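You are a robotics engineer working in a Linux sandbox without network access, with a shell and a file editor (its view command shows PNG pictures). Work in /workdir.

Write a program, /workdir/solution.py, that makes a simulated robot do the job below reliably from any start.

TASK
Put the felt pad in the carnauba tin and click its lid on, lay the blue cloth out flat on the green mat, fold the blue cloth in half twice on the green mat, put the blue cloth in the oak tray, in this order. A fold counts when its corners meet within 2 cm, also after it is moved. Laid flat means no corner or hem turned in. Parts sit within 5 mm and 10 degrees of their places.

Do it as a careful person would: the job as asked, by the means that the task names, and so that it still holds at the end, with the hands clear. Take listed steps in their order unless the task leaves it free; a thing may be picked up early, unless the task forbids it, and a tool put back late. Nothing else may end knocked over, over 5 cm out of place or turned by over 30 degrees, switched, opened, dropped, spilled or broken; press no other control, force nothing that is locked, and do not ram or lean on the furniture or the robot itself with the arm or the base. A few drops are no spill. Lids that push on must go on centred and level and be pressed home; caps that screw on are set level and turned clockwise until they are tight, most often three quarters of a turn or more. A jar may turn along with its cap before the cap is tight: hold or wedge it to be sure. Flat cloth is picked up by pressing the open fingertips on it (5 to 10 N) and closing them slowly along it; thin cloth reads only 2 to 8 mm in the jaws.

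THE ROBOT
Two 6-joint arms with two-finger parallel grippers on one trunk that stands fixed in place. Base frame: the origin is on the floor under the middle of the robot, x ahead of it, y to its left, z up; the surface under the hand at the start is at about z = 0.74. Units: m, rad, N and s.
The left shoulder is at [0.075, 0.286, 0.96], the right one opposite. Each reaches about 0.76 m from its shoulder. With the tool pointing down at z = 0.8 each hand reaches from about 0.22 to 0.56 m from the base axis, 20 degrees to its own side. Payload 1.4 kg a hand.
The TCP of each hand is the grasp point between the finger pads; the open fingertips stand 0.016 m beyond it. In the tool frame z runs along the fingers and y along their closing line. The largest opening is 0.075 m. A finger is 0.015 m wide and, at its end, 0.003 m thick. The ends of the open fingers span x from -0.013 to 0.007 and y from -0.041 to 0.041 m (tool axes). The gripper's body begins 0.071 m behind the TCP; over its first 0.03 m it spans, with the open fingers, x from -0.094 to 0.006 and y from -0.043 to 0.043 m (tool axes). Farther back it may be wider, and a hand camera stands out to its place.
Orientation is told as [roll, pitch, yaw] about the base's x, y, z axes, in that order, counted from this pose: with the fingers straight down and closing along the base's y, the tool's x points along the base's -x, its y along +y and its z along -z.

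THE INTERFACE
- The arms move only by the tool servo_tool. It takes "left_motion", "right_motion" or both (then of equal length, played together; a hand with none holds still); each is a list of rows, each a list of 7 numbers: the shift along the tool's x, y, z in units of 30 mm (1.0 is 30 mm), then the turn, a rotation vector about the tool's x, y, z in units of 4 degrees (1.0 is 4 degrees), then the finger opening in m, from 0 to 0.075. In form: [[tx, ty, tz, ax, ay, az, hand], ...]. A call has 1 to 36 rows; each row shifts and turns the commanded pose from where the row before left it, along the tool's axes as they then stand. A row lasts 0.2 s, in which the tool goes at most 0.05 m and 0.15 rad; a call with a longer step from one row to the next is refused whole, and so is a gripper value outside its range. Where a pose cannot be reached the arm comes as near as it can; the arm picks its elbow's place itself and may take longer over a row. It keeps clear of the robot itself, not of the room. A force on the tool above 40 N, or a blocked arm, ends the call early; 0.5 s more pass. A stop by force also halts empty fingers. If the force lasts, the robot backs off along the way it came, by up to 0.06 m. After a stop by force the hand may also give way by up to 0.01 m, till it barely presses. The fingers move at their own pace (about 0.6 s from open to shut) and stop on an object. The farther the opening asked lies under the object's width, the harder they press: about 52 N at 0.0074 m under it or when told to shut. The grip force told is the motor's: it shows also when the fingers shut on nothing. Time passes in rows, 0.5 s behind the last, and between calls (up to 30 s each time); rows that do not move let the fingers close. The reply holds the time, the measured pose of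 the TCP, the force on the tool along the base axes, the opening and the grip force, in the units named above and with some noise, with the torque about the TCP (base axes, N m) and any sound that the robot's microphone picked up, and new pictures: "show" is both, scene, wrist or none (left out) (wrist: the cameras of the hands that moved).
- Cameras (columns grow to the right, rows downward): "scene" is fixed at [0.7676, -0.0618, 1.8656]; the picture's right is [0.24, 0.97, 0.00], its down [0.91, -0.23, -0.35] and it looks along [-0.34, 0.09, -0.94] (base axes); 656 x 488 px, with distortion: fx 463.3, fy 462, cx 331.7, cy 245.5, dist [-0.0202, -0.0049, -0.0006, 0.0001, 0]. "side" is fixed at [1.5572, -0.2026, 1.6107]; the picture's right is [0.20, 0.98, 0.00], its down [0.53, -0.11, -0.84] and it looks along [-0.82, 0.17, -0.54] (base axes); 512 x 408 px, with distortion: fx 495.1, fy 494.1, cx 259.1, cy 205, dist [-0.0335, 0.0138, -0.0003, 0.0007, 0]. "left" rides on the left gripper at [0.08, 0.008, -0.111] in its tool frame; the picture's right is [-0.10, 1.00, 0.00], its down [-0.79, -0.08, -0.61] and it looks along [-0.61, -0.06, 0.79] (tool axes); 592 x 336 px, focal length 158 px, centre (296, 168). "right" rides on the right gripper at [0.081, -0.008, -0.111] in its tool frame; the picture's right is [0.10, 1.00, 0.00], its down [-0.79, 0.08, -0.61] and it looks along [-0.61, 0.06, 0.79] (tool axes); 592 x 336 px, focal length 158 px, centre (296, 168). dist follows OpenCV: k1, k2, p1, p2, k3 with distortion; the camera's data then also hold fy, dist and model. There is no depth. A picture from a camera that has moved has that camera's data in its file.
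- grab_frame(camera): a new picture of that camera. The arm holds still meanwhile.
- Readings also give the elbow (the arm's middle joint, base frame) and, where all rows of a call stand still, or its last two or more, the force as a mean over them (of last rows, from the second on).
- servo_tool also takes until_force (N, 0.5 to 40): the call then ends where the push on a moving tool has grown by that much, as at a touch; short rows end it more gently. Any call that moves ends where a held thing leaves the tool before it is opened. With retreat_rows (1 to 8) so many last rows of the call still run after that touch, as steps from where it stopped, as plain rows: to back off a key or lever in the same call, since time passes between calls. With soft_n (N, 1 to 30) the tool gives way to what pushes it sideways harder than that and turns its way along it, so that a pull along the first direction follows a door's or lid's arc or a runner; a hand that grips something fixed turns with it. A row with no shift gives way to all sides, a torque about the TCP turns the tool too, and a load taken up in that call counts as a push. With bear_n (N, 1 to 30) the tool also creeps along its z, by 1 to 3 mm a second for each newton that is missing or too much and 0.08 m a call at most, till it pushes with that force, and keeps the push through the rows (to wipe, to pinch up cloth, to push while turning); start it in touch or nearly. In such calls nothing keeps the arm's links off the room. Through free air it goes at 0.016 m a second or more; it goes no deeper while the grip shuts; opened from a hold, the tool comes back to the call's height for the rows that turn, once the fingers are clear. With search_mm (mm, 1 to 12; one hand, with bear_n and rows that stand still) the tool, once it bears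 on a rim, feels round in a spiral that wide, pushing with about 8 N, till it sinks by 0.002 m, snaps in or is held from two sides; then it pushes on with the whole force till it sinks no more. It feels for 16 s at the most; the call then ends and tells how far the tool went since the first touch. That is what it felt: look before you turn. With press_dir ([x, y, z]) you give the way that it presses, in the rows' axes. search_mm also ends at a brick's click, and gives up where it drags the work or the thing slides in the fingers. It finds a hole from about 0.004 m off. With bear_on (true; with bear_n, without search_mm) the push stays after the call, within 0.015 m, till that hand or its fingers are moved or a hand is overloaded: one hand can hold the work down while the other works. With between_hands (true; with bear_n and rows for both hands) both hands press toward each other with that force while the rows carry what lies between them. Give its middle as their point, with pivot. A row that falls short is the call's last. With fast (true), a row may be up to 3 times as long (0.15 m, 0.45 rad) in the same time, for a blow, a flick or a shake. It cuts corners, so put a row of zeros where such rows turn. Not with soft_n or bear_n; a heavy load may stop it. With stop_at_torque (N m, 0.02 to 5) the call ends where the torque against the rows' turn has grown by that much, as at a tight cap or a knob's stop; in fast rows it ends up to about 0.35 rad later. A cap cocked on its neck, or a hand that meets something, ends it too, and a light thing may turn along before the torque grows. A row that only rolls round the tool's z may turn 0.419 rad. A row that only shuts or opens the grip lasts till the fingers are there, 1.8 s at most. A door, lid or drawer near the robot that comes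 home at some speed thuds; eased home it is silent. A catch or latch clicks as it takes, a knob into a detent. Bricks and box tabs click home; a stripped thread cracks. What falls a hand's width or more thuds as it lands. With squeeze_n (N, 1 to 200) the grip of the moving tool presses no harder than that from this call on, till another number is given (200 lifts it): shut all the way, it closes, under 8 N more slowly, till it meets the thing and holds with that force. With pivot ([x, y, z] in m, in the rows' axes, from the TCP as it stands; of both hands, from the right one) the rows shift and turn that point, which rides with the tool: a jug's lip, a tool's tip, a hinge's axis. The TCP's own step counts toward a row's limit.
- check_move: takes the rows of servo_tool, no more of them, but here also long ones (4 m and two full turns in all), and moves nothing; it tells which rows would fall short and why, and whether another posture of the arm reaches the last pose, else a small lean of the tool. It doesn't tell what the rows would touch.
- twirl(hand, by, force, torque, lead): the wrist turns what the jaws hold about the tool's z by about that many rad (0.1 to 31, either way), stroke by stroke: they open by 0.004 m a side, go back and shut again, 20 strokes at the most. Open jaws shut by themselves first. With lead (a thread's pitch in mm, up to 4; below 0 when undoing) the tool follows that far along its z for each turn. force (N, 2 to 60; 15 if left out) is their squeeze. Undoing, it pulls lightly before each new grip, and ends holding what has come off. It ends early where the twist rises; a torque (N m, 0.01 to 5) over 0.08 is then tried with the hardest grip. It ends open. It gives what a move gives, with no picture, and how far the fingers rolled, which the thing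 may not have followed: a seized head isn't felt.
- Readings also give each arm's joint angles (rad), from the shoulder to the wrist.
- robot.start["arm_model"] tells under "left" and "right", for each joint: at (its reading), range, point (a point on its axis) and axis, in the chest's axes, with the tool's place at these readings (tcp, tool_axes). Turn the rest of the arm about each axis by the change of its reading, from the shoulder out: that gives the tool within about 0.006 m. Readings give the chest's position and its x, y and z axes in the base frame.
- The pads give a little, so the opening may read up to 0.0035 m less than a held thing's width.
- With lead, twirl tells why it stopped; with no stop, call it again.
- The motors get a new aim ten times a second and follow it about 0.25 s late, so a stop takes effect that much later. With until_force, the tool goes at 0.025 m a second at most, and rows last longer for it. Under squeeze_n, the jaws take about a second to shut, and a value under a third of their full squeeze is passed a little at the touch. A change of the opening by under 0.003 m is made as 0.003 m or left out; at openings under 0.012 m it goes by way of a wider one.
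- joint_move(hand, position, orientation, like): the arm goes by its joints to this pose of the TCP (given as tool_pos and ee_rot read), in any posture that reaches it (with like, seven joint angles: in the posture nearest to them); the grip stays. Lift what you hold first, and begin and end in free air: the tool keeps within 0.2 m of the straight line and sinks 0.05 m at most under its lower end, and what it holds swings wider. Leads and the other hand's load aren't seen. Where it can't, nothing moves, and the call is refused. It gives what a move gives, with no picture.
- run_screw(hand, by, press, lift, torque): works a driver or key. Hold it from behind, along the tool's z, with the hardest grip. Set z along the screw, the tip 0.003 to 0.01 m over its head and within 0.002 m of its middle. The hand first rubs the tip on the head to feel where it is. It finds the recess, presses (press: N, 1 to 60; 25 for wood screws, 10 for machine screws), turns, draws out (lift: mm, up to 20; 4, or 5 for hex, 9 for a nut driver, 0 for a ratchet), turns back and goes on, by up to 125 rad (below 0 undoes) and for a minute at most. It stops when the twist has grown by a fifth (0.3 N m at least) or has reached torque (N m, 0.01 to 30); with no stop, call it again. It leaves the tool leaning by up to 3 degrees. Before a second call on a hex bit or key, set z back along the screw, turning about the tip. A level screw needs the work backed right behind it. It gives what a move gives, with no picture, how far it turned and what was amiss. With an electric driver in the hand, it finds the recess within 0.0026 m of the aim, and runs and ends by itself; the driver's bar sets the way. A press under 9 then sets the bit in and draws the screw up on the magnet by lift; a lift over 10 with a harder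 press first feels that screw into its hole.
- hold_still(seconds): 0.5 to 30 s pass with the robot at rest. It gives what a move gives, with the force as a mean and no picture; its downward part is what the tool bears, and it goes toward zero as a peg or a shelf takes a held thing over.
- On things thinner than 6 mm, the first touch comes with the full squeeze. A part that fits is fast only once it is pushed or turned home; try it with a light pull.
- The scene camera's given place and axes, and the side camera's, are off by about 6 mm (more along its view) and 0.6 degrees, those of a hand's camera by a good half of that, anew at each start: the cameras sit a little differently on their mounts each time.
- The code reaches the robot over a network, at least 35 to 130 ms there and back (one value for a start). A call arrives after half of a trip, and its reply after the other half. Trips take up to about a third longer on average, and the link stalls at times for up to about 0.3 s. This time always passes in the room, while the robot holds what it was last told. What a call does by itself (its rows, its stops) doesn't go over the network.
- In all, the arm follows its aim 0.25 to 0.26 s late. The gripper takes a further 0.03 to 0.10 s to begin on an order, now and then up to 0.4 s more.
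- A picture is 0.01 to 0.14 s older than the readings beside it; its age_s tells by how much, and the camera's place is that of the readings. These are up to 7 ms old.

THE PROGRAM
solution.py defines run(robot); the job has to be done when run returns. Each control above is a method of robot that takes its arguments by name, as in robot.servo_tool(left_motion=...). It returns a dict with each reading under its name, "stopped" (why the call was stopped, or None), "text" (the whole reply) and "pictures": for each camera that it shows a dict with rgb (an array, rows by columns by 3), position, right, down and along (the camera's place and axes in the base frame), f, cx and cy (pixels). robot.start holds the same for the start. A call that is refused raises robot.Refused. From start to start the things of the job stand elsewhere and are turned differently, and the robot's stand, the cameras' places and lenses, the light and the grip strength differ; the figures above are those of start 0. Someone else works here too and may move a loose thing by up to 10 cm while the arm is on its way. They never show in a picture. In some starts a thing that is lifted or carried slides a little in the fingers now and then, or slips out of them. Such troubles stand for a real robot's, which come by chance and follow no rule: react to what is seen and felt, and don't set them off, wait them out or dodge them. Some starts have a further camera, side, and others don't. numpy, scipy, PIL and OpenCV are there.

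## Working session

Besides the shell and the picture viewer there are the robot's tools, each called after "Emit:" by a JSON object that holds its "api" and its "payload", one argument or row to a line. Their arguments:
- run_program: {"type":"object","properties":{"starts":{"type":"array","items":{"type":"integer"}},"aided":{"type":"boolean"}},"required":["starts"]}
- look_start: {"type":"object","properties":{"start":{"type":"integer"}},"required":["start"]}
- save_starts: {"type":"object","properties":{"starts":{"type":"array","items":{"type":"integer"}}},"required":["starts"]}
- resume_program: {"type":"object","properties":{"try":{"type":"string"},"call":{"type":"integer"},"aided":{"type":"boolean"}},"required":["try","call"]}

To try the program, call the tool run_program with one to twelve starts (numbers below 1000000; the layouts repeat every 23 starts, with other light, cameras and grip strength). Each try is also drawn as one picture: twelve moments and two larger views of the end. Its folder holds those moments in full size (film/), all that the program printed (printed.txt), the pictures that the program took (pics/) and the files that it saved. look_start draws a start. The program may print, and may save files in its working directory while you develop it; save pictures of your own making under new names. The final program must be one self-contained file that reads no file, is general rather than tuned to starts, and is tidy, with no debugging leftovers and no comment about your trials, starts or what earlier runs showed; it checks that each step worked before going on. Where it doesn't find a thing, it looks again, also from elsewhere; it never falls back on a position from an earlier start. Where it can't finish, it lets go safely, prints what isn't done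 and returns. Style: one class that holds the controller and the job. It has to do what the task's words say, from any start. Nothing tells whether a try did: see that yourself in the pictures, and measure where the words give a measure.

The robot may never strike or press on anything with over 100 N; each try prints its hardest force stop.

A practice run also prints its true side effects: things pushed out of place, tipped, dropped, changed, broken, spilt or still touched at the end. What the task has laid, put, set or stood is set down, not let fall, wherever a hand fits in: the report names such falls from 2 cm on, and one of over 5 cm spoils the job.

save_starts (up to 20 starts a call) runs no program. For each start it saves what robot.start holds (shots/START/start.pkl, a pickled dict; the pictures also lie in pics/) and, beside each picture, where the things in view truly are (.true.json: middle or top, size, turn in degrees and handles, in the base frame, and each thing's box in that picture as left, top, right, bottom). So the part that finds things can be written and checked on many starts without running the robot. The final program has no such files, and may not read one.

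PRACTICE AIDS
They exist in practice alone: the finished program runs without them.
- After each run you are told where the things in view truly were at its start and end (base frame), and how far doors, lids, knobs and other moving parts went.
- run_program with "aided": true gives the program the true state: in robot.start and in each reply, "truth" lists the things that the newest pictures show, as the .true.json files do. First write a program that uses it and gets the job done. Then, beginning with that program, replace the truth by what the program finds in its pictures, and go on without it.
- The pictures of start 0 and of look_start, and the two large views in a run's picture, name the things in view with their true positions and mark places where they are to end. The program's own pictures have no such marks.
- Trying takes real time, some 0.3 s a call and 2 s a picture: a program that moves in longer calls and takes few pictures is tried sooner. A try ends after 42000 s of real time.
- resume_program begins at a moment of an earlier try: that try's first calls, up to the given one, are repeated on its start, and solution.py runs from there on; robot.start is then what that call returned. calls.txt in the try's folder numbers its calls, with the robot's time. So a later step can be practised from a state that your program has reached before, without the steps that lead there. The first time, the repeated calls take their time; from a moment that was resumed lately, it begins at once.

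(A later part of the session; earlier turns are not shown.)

View /workdir/view/m.png

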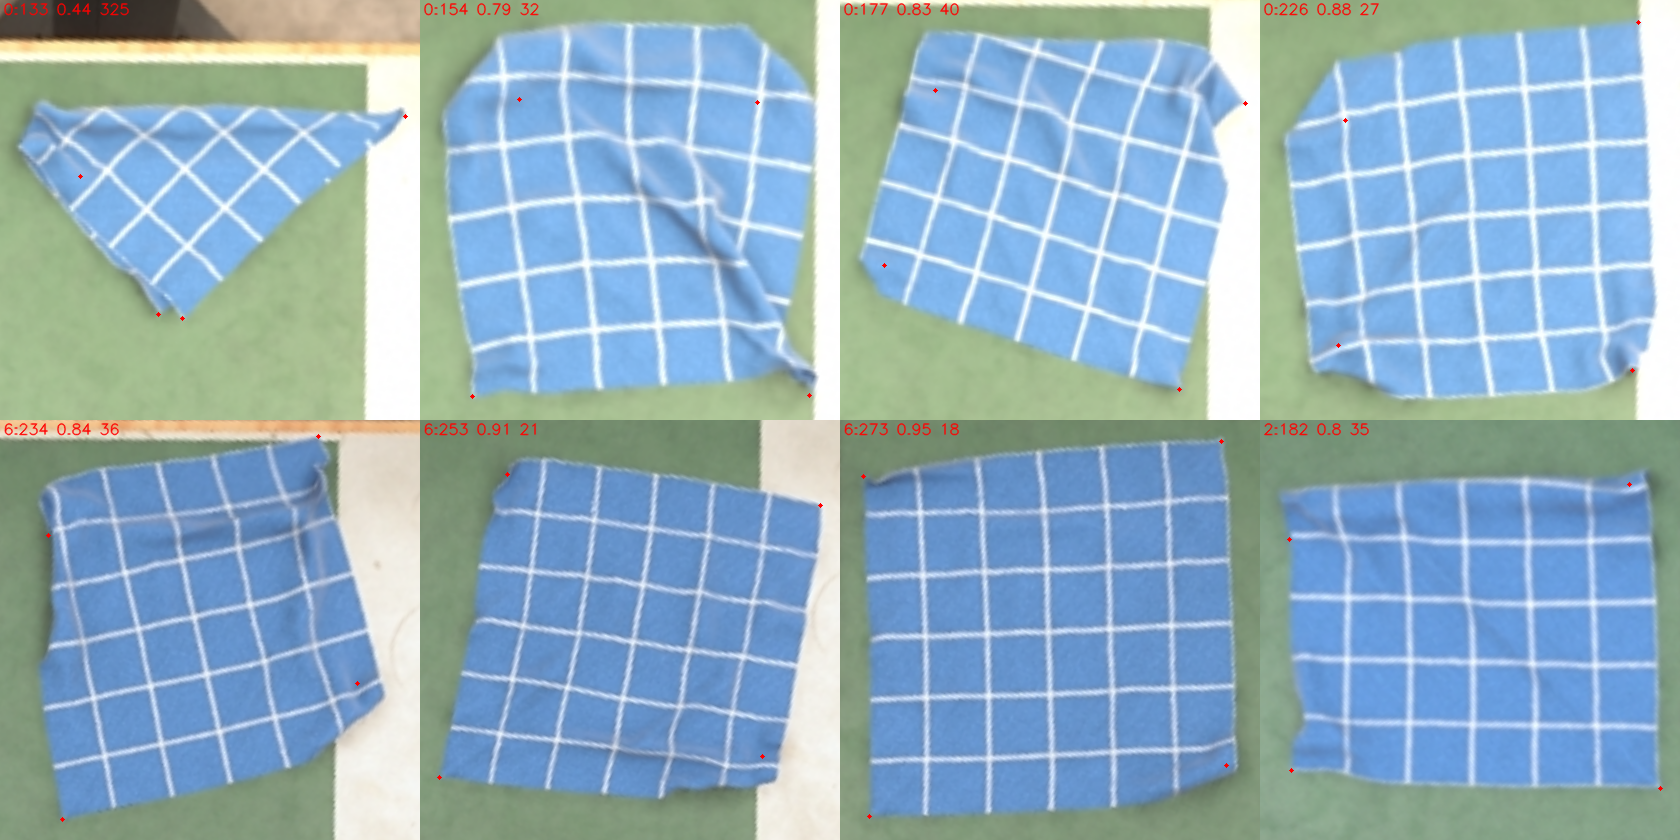

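```bash
cd /workdir; wc -l src/*.py; cat src/10_head.py src/20_geom.py; cat src/70_cloth.py
```

```text
   63 src/10_head.py
  214 src/20_geom.py
  152 src/30_vision.py
   96 src/40_tray_vision.py
   82 src/42_cloth_vision.py
  232 src/50_ctrl.py
  245 src/60_tray.py
  301 src/70_cloth.py
    3 src/90_tail.py
 1388 total
"""Packs a waxing kit away: pad into the tin, lid on, cloth laid flat, folded twice, into the tray.

The mat's edges tie the scene camera and both arms into one frame, in which all places are told.
A pose is a 4 x 4 matrix with the tool's axes and the point between the fingertips.
"""
from collections import namedtuple
from contextlib import suppress
from itertools import permutations, product

import cv2
import numpy as np
from scipy import ndimage
from scipy.interpolate import interp1d
from scipy.optimize import least_squares
from scipy.spatial.transform import Rotation

# The things of the job (m).
TABLE = 0.74
MAT = 0.44
CLOTH = 0.325
TRAY_FLOOR, LEDGE_TOP, TRAY_TOP = TABLE + 0.008, TABLE + 0.018, TABLE + 0.032
TRAY_INNER, TRAY_WALL, TRAY_OUTER, TRAY_LEDGE = 0.104, 0.109, 0.114, 0.198  # from the middle of its well
RUN_UP = 0.31  # from the folded cloth to the middle of the well
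Round = namedtuple("Round", "name radius height look bite squeeze", defaults=[None, None])
PAD = Round("felt pad", 0.0195, 0.019, "felt", bite=0.0065, squeeze=15)
TIN = Round("tin", 0.025, 0.032, "wax")  # as it stands out of the ledge
LID = Round("lid", 0.028, 0.013, "metal", bite=0.009, squeeze=200)
RIM = LEDGE_TOP + TIN.height
WAX = LEDGE_TOP + 0.0095  # what the pad lies on in the tin
SEAT = LEDGE_TOP + 0.023  # the lower edge of the lid on the tin
WOOD, BLUE = -0.25, 0.28  # against the mat, wood is less blue than the first, the cloth more than the second

# The robot.
SIDE = {"left": 1, "right": -1}
OTHER = {"left": "right", "right": "left"}
OPEN, WIDE_PINCH, PINCH = 0.075, 0.072, 0.038
INSET = 0.02  # from a corner of the cloth to the pinch
FEELING = np.array([[0, 0], [-2, 2], [-2, -2], [3, 0], [0, 4], [0, -4]]) / 1000  # steps aside where a part jams
LAYING = (0.275, 0.33), (0.175, 0.278), (-0.055, 0.045), (-0.147, 0.007)  # the hands ahead of the cloth's middle; height
DRAPING = (-0.1, 0.33), (0.0, 0.28), (0.2, 0.11), (0.165, 0.135), (0.085, 0.09)  # ahead of the lower hem; height
ROW_TIME, ROW_SHIFT, ROW_TURN, MOST_ROWS = 0.2, 0.03, np.radians(4), 36
UPPER_ARM, FOREARM, WRIST, ELBOW_SET = 0.264, 0.2522, 0.074, 0.2405
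TIP_BEYOND_TCP = 0.016
TIP_FROM_WRIST = np.array([0.0441, 0.0, 0.1664 + TIP_BEYOND_TCP])
HAND_CAMERA = np.array([0.081, 0.0, -0.128])
OPEN_TIPS = np.array([[0.0058, -0.0395, 0.0], [0.0058, 0.0395, 0.0]])  # as the hand's camera sees them
JOINTS_LOW = np.array([-1.4, -1.2, 0.75, -1.45, 0.2, -1.95])
JOINTS_HIGH = np.array([1.4, 1.9, 2.9, 1.47, 2.95, 1.95])
JOINTS_SPARE = np.array([0.1, 0.1, 0.15, 0.06, 0.1, 0.1])
JOINT_STIFFNESS = np.array([80.0, 80.0, 80.0, 10.0, 10.0, 10.0])  # N m / rad
TILTS = sorted(0.04 * np.arange(-16, 43), key=abs)
FINGERS_DOWN = np.diag([-1.0, 1.0, -1.0])
UP = np.array([0.0, 0.0, 1.0])

# How an arm differs from its readings: joint offsets (6), sag (4), shift and turn of its
# mount (6), shift and turn of its camera (6). What is usual, and the spread about that.
USUAL_ERRORS = np.r_[0, 0.004, 0.009, 0, 0, 0, 0.001, 0, 0.0073, 0.002, 0, 0, 0, 0, -0.018, 0, np.zeros(6)]
ERROR_SPREAD = np.r_[0.006, 0.008, 0.008, 0.06, 0.02, 0.04, 0.0003, 0.0005, 0.001, 0.0015,
                     0.025, 0.02, 0.005, 0.003, 0.004, 0.01, 0.0025, 0.0025, 0.004, 0.006, 0.006, 0.006]

Tip = namedtuple("Tip", "place angle inward yaw", defaults=[None])  # yaw: of the hand, if it matters


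# ---------------------------------------------------------------- geometry

def turn(axis, angle):
    """Rotation about the x, y or z axis."""
    i, j = {"x": (1, 2), "y": (2, 0), "z": (0, 1)}[axis]
    matrix = np.eye(3)
    matrix[i, i] = matrix[j, j] = np.cos(angle)
    matrix[j, i], matrix[i, j] = np.sin(angle), -np.sin(angle)
    return matrix


def pose_of(point, axes):
    pose = np.eye(4)
    pose[:3, :3], pose[:3, 3] = axes, point
    return pose


def nudge(values):
    """The pose made by a shift and a rotation vector."""
    return pose_of(values[:3], cv2.Rodrigues(np.array(values[3:6], float))[0])


def placed(pose, point):
    return pose_of(point, pose[:3, :3])


def shifted(pose, shift):
    return placed(pose, pose[:3, 3] + shift)


def raised(poses, height):
    return {hand: shifted(pose, height * UP) for hand, pose in poses.items()}


def yaw_of(pose):
    """The heading of a tool, counted as if it were swung upright."""
    axes = pose[:3, :3] @ FINGERS_DOWN
    return np.arctan2(axes[1, 0] - axes[0, 1], axes[0, 0] + axes[1, 1])


def carried(pose, points):
    return np.asarray(points) @ pose[:3, :3].T + pose[:3, 3]


def turn_between(first, second):
    return Rotation.from_matrix(first[:3, :3].T @ second[:3, :3]).as_rotvec()


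def blend(first, second, part):
    axes = first[:3, :3] @ cv2.Rodrigues(turn_between(first, second) * part)[0]
    return pose_of(first[:3, 3] * (1 - part) + second[:3, 3] * part, axes)


def at_height(points, height):
    points = np.asarray(points, float)[..., :2]
    return np.concatenate([points, np.full(points.shape[:-1] + (1,), height)], axis=-1)


def length(vectors):
    return np.linalg.norm(vectors, axis=-1)


def unit(vectors):
    return vectors / (length(vectors)[..., None] + 1e-12)


def heading(angle):
    return np.stack([np.cos(angle), np.sin(angle)], axis=-1)


def bearing(vector):
    return np.arctan2(vector[..., 1], vector[..., 0])


def wrapped(angle, period=2 * np.pi):
    return (angle + period / 2) % period - period / 2


def from_frame(frame, points):
    """Points told in a frame (x, y, yaw) on the table, as places on the table."""
    return np.asarray(points) @ turn("z", frame[2])[:2, :2].T + frame[:2]


def into_frame(frame, points):
    return (np.asarray(points)[..., :2] - frame[:2]) @ turn("z", frame[2])[:2, :2]


def rectangle(frame, size):
    """Corners in the order near right, far right, far left, near left (at yaw 0)."""
    return from_frame(frame, np.array([[-1, -1], [1, -1], [1, 1], [-1, 1]]) * np.asarray(size) / 2)


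def line_between(poses):
    """The middle, bearing and length of the line from the right hand's pose to the left's."""
    left, right = (poses[hand][:2, 3] for hand in SIDE)
    return (left + right) / 2, bearing(left - right), length(left - right)


def sides_of(corners):
    return zip(corners, np.roll(corners, -1, axis=0))


def aside(first, second, points):
    """How far points lie to the left of the line from first to second."""
    return (points - first) @ heading(bearing(second - first) + np.pi / 2)


# ---------------------------------------------------------------- arms

def shoulder(hand):
    return np.array([0.06, 0.3 * SIDE[hand], 0.96])


def arm_pose(hand, joints):
    side = SIDE[hand]
    slopes = np.array([joints[1], joints[1] + joints[2] - ELBOW_SET, joints[1:4].sum()])
    links = np.array([UPPER_ARM, FOREARM, WRIST])
    swing = turn("z", -side * joints[0])
    wrist = swing @ [0.02 + links @ np.sin(slopes), 0, links @ np.cos(slopes)]
    axes = (swing @ turn("y", slopes[2] - np.pi) @ turn("x", side * (joints[4] - np.pi / 2))
            @ turn("z", side * joints[5]) @ FINGERS_DOWN)
    return pose_of(shoulder(hand) + wrist + axes @ TIP_FROM_WRIST, axes)


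def arm_joints(hand, pose):
    side = SIDE[hand]
    wrist = carried(pose, -TIP_FROM_WRIST) - shoulder(hand)
    swing = bearing(wrist)
    axes = turn("z", -swing) @ pose[:3, :3] @ FINGERS_DOWN
    lean = -np.arctan2(axes[0, 2], axes[2, 2])
    tilt = -np.arcsin(np.clip(axes[1, 2], -1, 1))
    roll = np.arctan2(axes[1, 0], axes[1, 1])
    out = length(wrist[:2]) - 0.02 - WRIST * np.sin(lean)
    up = wrist[2] + WRIST * np.cos(lean)
    cosine = (out ** 2 + up ** 2 - UPPER_ARM ** 2 - FOREARM ** 2) / (2 * UPPER_ARM * FOREARM)
    bend = np.arccos(np.clip(cosine, -1, 1))
    lift = np.arctan2(out, up) - np.arctan2(FOREARM * np.sin(bend), UPPER_ARM + FOREARM * np.cos(bend))
    elbow = bend + ELBOW_SET
    return np.array([-side * swing, lift, elbow, np.pi - lean - lift - elbow,
                     np.pi / 2 + side * tilt, side * roll])


def reaches(hand, pose):
    joints = arm_joints(hand, pose)
    return bool((joints > JOINTS_LOW).all() and (joints < JOINTS_HIGH).all())


def within_limits(hand, pose):
    joints, low = arm_joints(hand, pose), JOINTS_LOW - JOINTS_SPARE
    drawn_in = max(0, low[2] - joints[2]) * np.array([0, -0.5, 1, -0.5, 0, 0])
    return arm_pose(hand, np.clip(joints + drawn_in, low, JOINTS_HIGH + JOINTS_SPARE))


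def has_room(pose):
    """Whether a hand and its camera keep clear of the bench and of the robot's chest."""
    (x, y, z), camera = pose[:3, 3], carried(pose, HAND_CAMERA)
    off_chest = z > 0.9 or min(abs(y), abs(camera[1])) > 0.48 or (x > 0.235 and camera[0] > 0.183)
    return off_chest and camera[2] > TABLE + 0.03


def true_pose(hand, joints, errors):
    """Where the hand is when its joints read so."""
    wrist_load = 1.3 * np.sin(joints[1:4].sum())
    elbow_load = wrist_load + 5 * np.sin(joints[1] + joints[2] - ELBOW_SET)
    shoulder_load = elbow_load + 8 * np.sin(joints[1])
    sag = [0, errors[6] * shoulder_load, errors[7] * elbow_load,
           errors[8] * wrist_load + errors[9] * np.tanh(10 * wrist_load), 0, 0]
    pose = shifted(arm_pose(hand, joints + errors[:6] + sag), -shoulder(hand))
    return shifted(nudge(errors[10:16]) @ pose, shoulder(hand))


def pushing(hand, pose, force):
    """The aim at which the soft joints bear on the fingertips with this force, and with no other."""
    joints = arm_joints(hand, pose)
    levers = [(arm_pose(hand, joints + 1e-4 * step) - arm_pose(hand, joints))[:3, 3] / 1e-4 for step in np.eye(6)]
    return arm_pose(hand, joints + np.array(levers) @ force / JOINT_STIFFNESS)


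def row_between(first, second, opening):
    """The row of servo_tool that leads from one pose to the next."""
    tcp = [0, 0, -TIP_BEYOND_TCP]
    shift = (carried(second, tcp) - carried(first, tcp)) @ first[:3, :3]
    return np.r_[shift / ROW_SHIFT, turn_between(first, second) / ROW_TURN, np.clip(opening, 0, OPEN)].tolist()


def rows_between(first, second, speed):
    return 1 + int(max(length(second[:3, 3] - first[:3, 3]) / (speed * ROW_TIME),
                       length(turn_between(first, second)) / 0.14))


def calmed(track):
    """A track of (pose, opening) averaged over one swing of the hanging cloth, so that it sets off none."""
    track = track[:1] + track + track[-1:] * 2
    points = ndimage.uniform_filter1d([pose[:3, 3] for pose, _ in track], 5, axis=0, mode="nearest")
    return [(placed(pose, point), opening) for (pose, opening), point in zip(track, points)]


def outward(hand, point):
    return bearing(np.asarray(point)[:2] - shoulder(hand)[:2])


def leaning(point, yaw, lean):
    """Fingertips level with each other, leaning from straight down toward the heading yaw."""
    return pose_of(point, turn("z", yaw) @ turn("y", -lean) @ FINGERS_DOWN)


def turned(pose, angle):
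    return pose_of(pose[:3, 3], turn("z", angle) @ pose[:3, :3])


def tilted(pose, toward, angle):
    return pose_of(pose[:3, 3], turn("z", toward) @ turn("y", -angle) @ turn("z", -toward) @ pose[:3, :3])


    # ------------------------------------------------------------ handling cloth

    def see_cloth(self):
        for _ in range(3):
            self.park()
            self.scene = self.look("scene")
            outline = cloth_outline(self.scene, self.mat)
            if outline is not None:
                return outline
        raise RuntimeError("the blue cloth was not found")

    def sweep(self, *stations, **options):
        """Takes hands through stations, each of which gives every hand's pose."""
        return self.move({hand: [station[hand] for station in stations] for hand in stations[0]}, **options)

    def grip_at(self, hand, tip, inset=INSET, lean=0.1):
        """The pose on the bench that closes as nearly across a tip of the cloth as the arm allows, or None."""
        point = at_height(tip.place + inset * tip.inward, TABLE)
        facing = outward(hand, point)
        twist = wrapped(bearing(tip.inward) - facing, np.pi) if tip.yaw is None else wrapped(tip.yaw - facing)
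        for share in np.linspace(1, 0, 21):
            pose = self.reaching(hand, point, lean, facing + share * twist)
            if pose is not None:
                return pose
        return None

    def arms_clear(self, *stations):
        motions = {}
        for hand in SIDE:
            poses = [self.aim[hand]] + [self.as_read(hand, self.nearest_to(hand, each[hand])) for each in stations]
            motions[hand + "_motion"] = [row_between(*step, PINCH) for step in zip(poses, poses[1:])]
        return "other arm" not in self.robot.check_move(**motions)["text"]

    def hover(self, grips, opening):
        """Brings the hands, from outside, to just above their grips; tells whether they got there."""
        middle = np.mean([pose[:3, 3] for pose in grips.values()], axis=0)
        apart = {hand: shifted(pose, 0.05 * UP + (0.12 - min(length(pose[:3, 3] - middle), 0.12))
                               * unit(pose[:3, 3] - middle)) for hand, pose in grips.items()}
        there = all(length(self.tip(hand) - pose[:3, 3]) < 0.04 for hand, pose in grips.items())
        if not (there or self.travel(apart, opening=opening, height=TABLE + 0.08)):
            return False
        self.sweep(raised(grips, 0.019), opening=opening)
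        self.settle(raised(grips, 0.016), within=0.002, tries=2)
        self.grips.update(grips)
        return True

    def shut_slowly(self, *hands):
        self.sweep(dict.fromkeys(hands), opening=0.0, rows=int(self.opening[hands[0]] / 0.0059),
                   squeeze_n=self.squeeze)

    def nip(self, grips, lift=0.02):
        """Presses the open fingers on the cloth, closes them along it and lifts the tuck."""
        down = raised(grips, -0.001)
        self.sweep(down, {hand: pushing(hand, pose, -self.force * UP) for hand, pose in down.items()}, rows=2)
        self.shut_slowly(*grips)
        self.sweep(down, raised(grips, lift), rows=2)

    force, squeeze, spreading = 5, 8, True

    def pinch(self, tips, inset=INSET, opening=PINCH, lean=0.1):
        """Pinches the cloth up at each hand's tip, deeper and wider where that fails; tells whether all hold."""
        for more in (0.0, 0.005, 0.012):
            grips = {hand: self.grip_at(hand, tip, inset + more, lean) for hand, tip in tips.items()
                     if not (more and self.holding(hand))}
            if not grips or any(pose is None for pose in grips.values()):
                break
            if self.hover(grips, min(opening + 2 * more, WIDE_PINCH)):
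                self.nip(grips)
        return self.holding(*tips)

    def holding(self, *hands):
        return all(0.0008 < self.width(hand) < 0.025 for hand in hands)

    def let_go(self, *hands, opening=PINCH):
        self.sweep(dict.fromkeys(hands), opening=opening)
        self.withdraw(*hands)

    def set_down(self, opening=PINCH):
        """Lowers both hands onto the bench, and opens the fingers along it to spread the pinch out again."""
        down = {}
        for hand in SIDE:
            x, y, height = self.tip(hand)
            ahead = max(x, self.mat[0] - MAT / 2 + min(height - TABLE, 0.2) - 0.03)
            down[hand] = self.nearest_to(hand, placed(self.pose(hand), [ahead, y, TABLE + 0.003]))
            if height > TABLE + 0.03:
                self.go(hand, shifted(down[hand], (height - TABLE) * UP), shifted(down[hand], 0.01 * UP), speed=0.12)
        if self.spreading:
            self.sweep({hand: pushing(hand, pose, -2 * UP) for hand, pose in down.items()}, rows=2)
            self.sweep(dict.fromkeys(SIDE), opening=opening, rows=5)
            self.sweep(raised(down, 0.02), rows=2)
        self.let_go(*SIDE, opening=opening)

    def withdraw(self, *hands):
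        self.sweep({hand: shifted(self.aimed(hand), 0.02 * UP - 0.03 * self.aimed(hand)[:3, 2]) for hand in hands},
                   speed=0.12)

    def carry(self, stations, speed=0.2):
        """Takes hands smoothly through stations, as nearly as they reach; tells whether all still hold."""
        steps = []
        for first, second in zip([{hand: self.aimed(hand) for hand in stations[0]}] + stations, stations):
            count = max(rows_between(first[hand], second[hand], 0.95 * speed) for hand in first)
            steps += [{hand: self.nearest_to(hand, blend(first[hand], second[hand], (row + 1) / count))
                       for hand in first} for row in range(count)]
        return self.sweep(*steps, speed=speed, calm=True) and self.holding(*stations[0])

    def lined_up(self, middle, angle, gap, height, tilt=0.0):
        """A station for both hands on such a line, set against it as at the pinch, then tilted about it."""
        change = angle - line_between(self.grips)[1]
        return {hand: placed(tilted(turned(self.grips[hand], change), angle - np.pi / 2, tilt),
                             at_height(middle + side * gap / 2 * heading(angle), TABLE + height))
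                for hand, side in SIDE.items()}

    def hoisting(self, middle, gap, height):
        """Stations that lift what both hands hold until it hangs, and bring them abreast."""
        first_middle, first_angle, _ = line_between(self.grips)
        return [self.lined_up(first_middle + moved * (middle - first_middle),
                              first_angle + swung * wrapped(np.pi / 2 - first_angle), gap, height)
                for moved, swung in ((0.4, 0.3), (0.7, 0.7), (1.0, 1.0))]

    def over_bench(self, place):
        return np.clip(place, [max(0.26, self.mat[0] - MAT / 2), -1], [0.72, 1])

    def stretch(self):
        """Draws the hands apart until the cloth between them is taut; tells how far apart that is."""
        for _ in range(10):
            self.sweep({hand: shifted(self.aimed(hand), [0, 0.015 * side, 0]) for hand, side in SIDE.items()}, rows=2)
            gap = self.tip("left")[1] - self.tip("right")[1]
            if self.aimed("left")[1, 3] - self.aimed("right")[1, 3] - gap > 0.014 or not self.holding(*SIDE):
                break
        return gap

    def hang_out(self, tip, inset=INSET, opening=PINCH):
        """Lifts the cloth by one tip and draws it out on the bench, so that its farthest corner trails."""
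        x, y = self.spot[0] - 0.02, max(self.mat[1] - 0.09, -0.15)
        if self.pinch({"left": tip}, inset, opening):
            way = [(max(y, tip.place[1] - 0.2), 0.47), (y, 0.47), (y + 0.08, 0.4), (y + 0.4, 0.06), (y + 0.48, 0.01)]
            self.carry([{"left": leaning([x, across, TABLE + height], -0.6, 0.1)} for across, height in way])
        self.let_go("left")

    def laying(self, middle, trail):
        """Places and heights through which to lay hanging cloth down about the middle, trailing along x so."""
        return [(self.over_bench(middle + [trail * ahead, 0]), height) for ahead, height in LAYING]

    def lay_out(self, tips, way):
        """Lifts the cloth by two tips, stretches it and lays it down along the way."""
        if self.pinch(tips):
            gap = max(line_between(self.grips)[2] - 0.035, 0.16)
            if self.carry(self.hoisting(way[0][0], gap, way[0][1])):
                gap = self.stretch() - 0.006
            self.carry([self.lined_up(place, np.pi / 2, gap, height) for place, height in way], 0.16)
        self.set_down()

    def pairs_of(self, outline, released):
        """Pairs of tips, one for each hand, with how unlike neighbouring corners they are; the likeliest first."""
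        pairs = []
        for left, right in permutations(tips_of(outline), 2):
            hem, bulge = left.place - right.place, aside(left.place, right.place, outline)
            again = sum(length(tip.place - place) < 0.06 for tip in (left, right) for place in released)
            if abs(bearing(hem) - np.pi / 2) < 1.6 and 0.18 < length(hem) < 1.12 * CLOTH:
                flaws = (abs(length(hem) - CLOTH) + min(bulge.max(), -bulge.min()) + 0.01 * (bulge.mean() < 0)
                         + 0.04 * (abs(left.angle - np.pi / 2) + abs(right.angle - np.pi / 2)) + 0.02 * again ** 3)
                pairs.append((flaws, {"left": left, "right": right}, np.sign(bulge.mean())))
        return sorted(pairs, key=lambda pair: pair[0])

    def plan_lay(self, outline, released):
        """The best tips that both hands can lay the cloth out by, the way, and whether it may then lie flat."""
        for flaws, tips, trail in self.pairs_of(outline, released):
            self.grips = {hand: self.grip_at(hand, tip) for hand, tip in tips.items()}
            if flaws < 0.19 and all(pose is not None for pose in self.grips.values()):
                last = trail > 0 and flaws < 0.1 and spread_of(outline) > 0.55
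                way = self.laying(self.spot if last else np.array([self.spot[0], max(0, self.mat[1] + 0.08)]), trail)
                gap = max(line_between(self.grips)[2] - 0.035, 0.16) - 0.01
                if self.arms_clear(raised(self.grips, 0.02), *self.hoisting(way[0][0], gap, way[0][1]),
                                   self.lined_up(way[-1][0], np.pi / 2, gap, 0.02)):
                    print("LAY", round(flaws, 3), trail, last)
                    return tips, way, last
        return None

    def smooth(self, corners, left=3, right=0):
        """Presses on the two near corners and strokes them outward."""
        tips = {"left": corner_tip(corners, left), "right": corner_tip(corners, right)}
        grips = {hand: self.grip_at(hand, tip) for hand, tip in tips.items()}
        if all(pose is not None for pose in grips.values()) and self.travel(raised(grips, 0.02), opening=0.0):
            self.settle(raised(grips, 0.02), within=0.003, tries=1)
            out = {hand: at_height(-tip.inward, 0) for hand, tip in tips.items()}
            self.sweep(grips, {hand: pushing(hand, pose, -4 * UP) for hand, pose in grips.items()},
                       {hand: pushing(hand, shifted(pose, 0.015 * out[hand]), 2 * out[hand] - 4 * UP)
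                        for hand, pose in grips.items()}, rows=3)
            self.sweep(raised({hand: self.pose(hand) for hand in SIDE}, 0.04))

    def flatten(self):
        """Lays the cloth out again and again, by the best corners that show, until it lies flat on the mat."""
        outline, released, tries = self.see_cloth(), [], 0
        for attempt in range(self.attempts):
            plan = self.plan_lay(outline, released) if tries < 6 and (attempt or spread_of(outline) > 0.55) else None
            if plan is None:
                tips = [tip for tip in tips_of(outline) if self.grip_at("left", tip) is not None]
                self.hang_out(max(tips, key=lambda tip: length(tip.place - outline.mean(axis=0))
                                  - sum(0.1 * (length(tip.place - place) < 0.06) for place in released)))
                released, tries = [self.tip("left")[:2]], 0
                outline = self.see_cloth()
                continue
            tips, way, last = plan
            self.lay_out(tips, way)
            released, tries = [self.tip(hand)[:2] for hand in SIDE], tries + 1
            outline = self.see_cloth()
            self.laid(outline, last)
            if last and 0.009 < misshape(outline, (CLOTH, CLOTH)) < 0.016:
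                self.smooth(four_corners(outline)[0])
                outline = self.see_cloth()
                self.laid(outline, 2)
            if last and misshape(outline, (CLOTH, CLOTH)) <= 0.009:
                return four_corners(outline)[0]
            if not last and misshape(outline, (CLOTH, CLOTH)) < 0.016:
                released = []
        raise RuntimeError("the cloth would not lie flat")

    attempts = 12

    def double_over(self, corners, inset=INSET, opening=PINCH, lean=0.1):
        """Lifts the near corners, drapes the far half of the cloth on the mat and lays the near half back on it."""
        tips = {"left": corner_tip(corners, 3), "right": corner_tip(corners, 0)}
        hem = np.array([max(0.39, self.mat[0] - 0.16), self.spot[1]])
        if self.pinch(tips, inset, opening, lean):
            gap = line_between(self.grips)[2] - 0.004
            self.mark("two")
            way = [(self.over_bench(hem + [ahead, 0]), height) for ahead, height in DRAPING]
            self.carry(self.hoisting(way[0][0], gap, way[0][1]))
            self.mark("hang")
            stations = [self.lined_up(place, np.pi / 2, gap, height) for place, height in way]
            if self.carry(stations, 0.12):
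                goals = {hand: placed(stations[-1][hand], at_height(corner + inset * heading(-SIDE[hand] * np.pi / 4), TABLE + 0.01))
                         for hand, corner in self.see_hem().items()}
                self.carry([{hand: shifted(goal, [0.025, 0, 0.025]) for hand, goal in goals.items()}, goals], 0.08)
                self.settle(goals, within=0.002, tries=2)
                self.mark("laid")
        self.set_down()

    def mark(self, tag):
        pass

    def swivel(self, corners, goal):
        """Presses on two opposite corners of the halved cloth and turns it on the mat, till its fold lies on the right."""
        middle, angle = corners.mean(axis=0), np.pi / 2 - bearing(corners[1:3].mean(axis=0) - corners.mean(axis=0))
        tips = {"left": corner_tip(corners, 2), "right": corner_tip(corners, 0)}
        stations, pressed = [], []
        for part in np.linspace(0, 1, 21):
            frame = np.r_[middle + part * (goal - middle), part * angle]
            points = {hand: from_frame(frame, tip.place + 0.045 * tip.inward - middle) for hand, tip in tips.items()}
            stations.append({hand: self.nearest_to(hand, leaning(at_height(point, TABLE + 0.003),
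                                                                 frame[2] - 0.8 - 0.5 * SIDE[hand], 0.0))
                             for hand, point in points.items()})
            pressed.append({hand: pushing(hand, pose, at_height(unit(points[hand] - frame[:2]), -6))
                            for hand, pose in stations[-1].items()})
        self.travel(raised(stations[0], 0.025), opening=0.0)
        self.sweep(stations[0], pressed[0], rows=2)
        self.sweep(*pressed, speed=0.1)
        self.sweep(stations[-1], raised(stations[-1], 0.04))
        self.park("left")

    def steer(self, places, angle):
        """Presses the open fingers on the folded cloth and slides it through the places, turning it on the first leg."""
        places = np.concatenate([np.linspace(first, second, 16) for first, second in zip(places, places[1:])])
        yaw = (outward("right", places[0]) + outward("right", places[-1]) - angle) / 2
        poses = [self.reaching("right", at_height(place, level_at(self.tray, place) + 0.006),
                               yaw=yaw + angle * min(step / 15, 1)) for step, place in enumerate(places)]
        if all(pose is not None for pose in poses) and self.travel({"right": shifted(poses[0], 0.025 * UP)}, opening=OPEN):
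            self.go("right", poses[0], pushing("right", poses[0], -4 * UP), rows=2)
            self.go("right", *(pushing("right", pose, -4 * UP) for pose in poses), speed=0.1, rest=1)
            self.go("right", shifted(self.pose("right"), 0.04 * UP))

    def tow(self, corners, inset=0.02, opening=0.042, high=0.044, twist=np.pi / 2):
        """Draws the folded cloth by its closed corner, low over a corner of the tray, into the well."""
        tip = corner_tip(corners, 0)
        facing = outward("right", (tip.place + self.tray[:2]) / 2)
        tip = tip._replace(yaw=facing + wrapped(bearing(tip.inward) + twist - facing, np.pi))
        if self.pinch({"right": tip}, inset, opening, 0.0):
            grip, back = self.grips["right"], heading(self.tray[2] + self.entry)
            way = [(grip[:2, 3] - 0.015 * back, high), (self.tray[:2] + 0.05 * back, high),
                   (self.tray[:2] - 0.03 * back, 0.035), (self.tray[:2] - 0.085 * back, 0.018)]
            self.mark("towed")
            self.carry([{"right": placed(grip, at_height(place, TABLE + height))} for place, height in way], 0.08)
            self.mark("towed")
        self.let_go("right", opening=0.024)

    def see_square(self, closed):
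        """Corners of the folded cloth, beginning with the closed one, which lies at about this bearing."""
        corners = four_corners(self.see_cloth())[0]
        return np.roll(corners, -np.argmax(corners @ heading(closed)), axis=0)

    def line_up(self, corners):
        way = self.tray[2] + self.entry
        start = self.tray[:2] + RUN_UP * heading(way)
        for _ in range(3):
            middle, angle = corners.mean(axis=0), wrapped(way - bearing(corners[2] - corners[0]))
            if abs(angle) < 0.08 and length(middle - start) < 0.015:
                break
            self.steer([middle, [start[0], max(middle[1], start[1])], start], angle)
            corners = self.see_square(way + np.pi)
        return corners
```

```bash
cd /workdir; cat src/42_cloth_vision.py; cat src/90_tail.py; cat build.sh
```

```text
# ---------------------------------------------------------------- the cloth in pictures

def cloth_outline(view, mat):
    """Places 2 mm apart round the cloth, anticlockwise; None if it does not show."""
    places = grid(mat[:2] + [0.0, 0.05], 0.6, 0.002)
    blue = (from_above(view, "blue", places, TABLE + 0.003) > BLUE) & (into_frame(mat, places)[..., 0] > -MAT / 2 - 0.05)
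    mask = largest_patch(morph(morph(blue, cv2.MORPH_OPEN, 1), cv2.MORPH_CLOSE, 5))
    if mask.sum() < 1000:
        return None
    line = ndimage.gaussian_filter1d(outlines(mask)[0], 1.5, axis=0, mode="wrap")
    line = places[0, 0] + 0.002 * line[:, ::-1]
    along = np.cumsum(length(line - np.roll(line, 1, axis=0)))
    steps = np.arange(0, along[-1], 0.002)
    return np.stack([np.interp(steps, along, part, period=along[-1]) for part in line.T], axis=-1)


def spread_of(outline):
    """The share of the cloth's area that its outline covers."""
    return cv2.contourArea(outline.astype(np.float32)) / CLOTH ** 2


def tips_of(outline):
    """Where the outline juts out: place, inner angle and the way inward."""
    ahead = unit(np.roll(outline, -20, axis=0) - np.roll(outline, -4, axis=0))
    behind = unit(np.roll(outline, 20, axis=0) - np.roll(outline, 4, axis=0))
    angles = (bearing(behind) - bearing(ahead)) % (2 * np.pi)
    chords = length(np.roll(outline, -14, axis=0) - np.roll(outline, 14, axis=0))
    sharpest = (chords == ndimage.minimum_filter1d(chords, 21, mode="wrap")) & (angles < 2.6)
    return [Tip(outline[index], angles[index], heading(bearing(ahead[index]) + angles[index] / 2))
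            for index in np.flatnonzero(sharpest)]


def four_corners(outline):
    """Corners of the four straight sides that fit the outline, and how far it strays from them."""
    box = cv2.boxPoints(cv2.minAreaRect(outline.astype(np.float32) * 1000)) / 1000
    corners = box[np.argsort(bearing(box - box.mean(axis=0)))].astype(float)
    corners = np.roll(corners, -np.argmax([unit(second - first)[0] for first, second in sides_of(corners)]), axis=0)
    for _ in range(3):
        gaps = abs(np.array([aside(first, second, outline) for first, second in sides_of(corners)]))
        lines = []
        for side in range(4):
            points = outline[gaps.argmin(axis=0) == side].astype(np.float32) * 1000
            if len(points) < 10:
                return corners, CLOTH
            dx, dy, x, y = cv2.fitLine(points, cv2.DIST_L1, 0, 0.01, 0.01).ravel()
            lines.append([dy, -dx, (dx * y - dy * x) / 1000])
        crossings = np.cross(np.roll(lines, 1, axis=0), lines)
        if abs(crossings[:, 2]).min() < 0.5:
            return corners, CLOTH
        corners = (crossings[:, :2] / crossings[:, 2:]).astype(float)
    return corners, max(gaps.min(axis=0).max(), 0.7 * length(outline[:, None] - corners).min(axis=0).max())


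def corner_tip(corners, index):
    ways = unit(corners[[index - 1, (index + 1) % 4]] - corners[index])
    return Tip(corners[index], np.pi / 2, unit(ways.sum(axis=0)))


def side_middle(view, first, second):
    """The middle of a side of the cloth: at the woven stripe next to halfway, where one shows."""
    middle, along = (first + second) / 2, unit(second - first)
    steps, depths = np.arange(-0.024, 0.0241, 0.001), np.linspace(0.008, 0.03, 12)
    places = middle + steps[:, None, None] * along + depths[:, None] * heading(bearing(along) + np.pi / 2)
    light = sample(view["rgb"][..., 0], project(view, at_height(places, TABLE + 0.004))).mean(axis=1)
    light = ndimage.gaussian_filter1d(light, 2)
    return middle + steps[light.argmax()] * along * (light.max() > 1.15 * np.median(light))


def halving_line(view, corners):
    """A tip for each hand at the middles of the left and right sides, such that the hands face each other."""
    right, left = side_middle(view, *corners[:2]), side_middle(view, *corners[2:])
    across = unit(right - left)
    return {"left": Tip(left, np.pi, across, bearing(across)), "right": Tip(right, np.pi, -across, bearing(-across))}


def misshape(outline, size):
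    """How far an outline is from a rectangle of this size along x and y."""
    corners, stray = four_corners(outline)
    sides = length(np.roll(corners, -1, axis=0) - corners)
    return max(stray, abs(sides - np.tile(size, 2)).max() / 2)



def run(robot):
    Job(robot).run()
#!/bin/bash
cd /workdir; cat src/*.py > job.py; python3 -c "import job"
```

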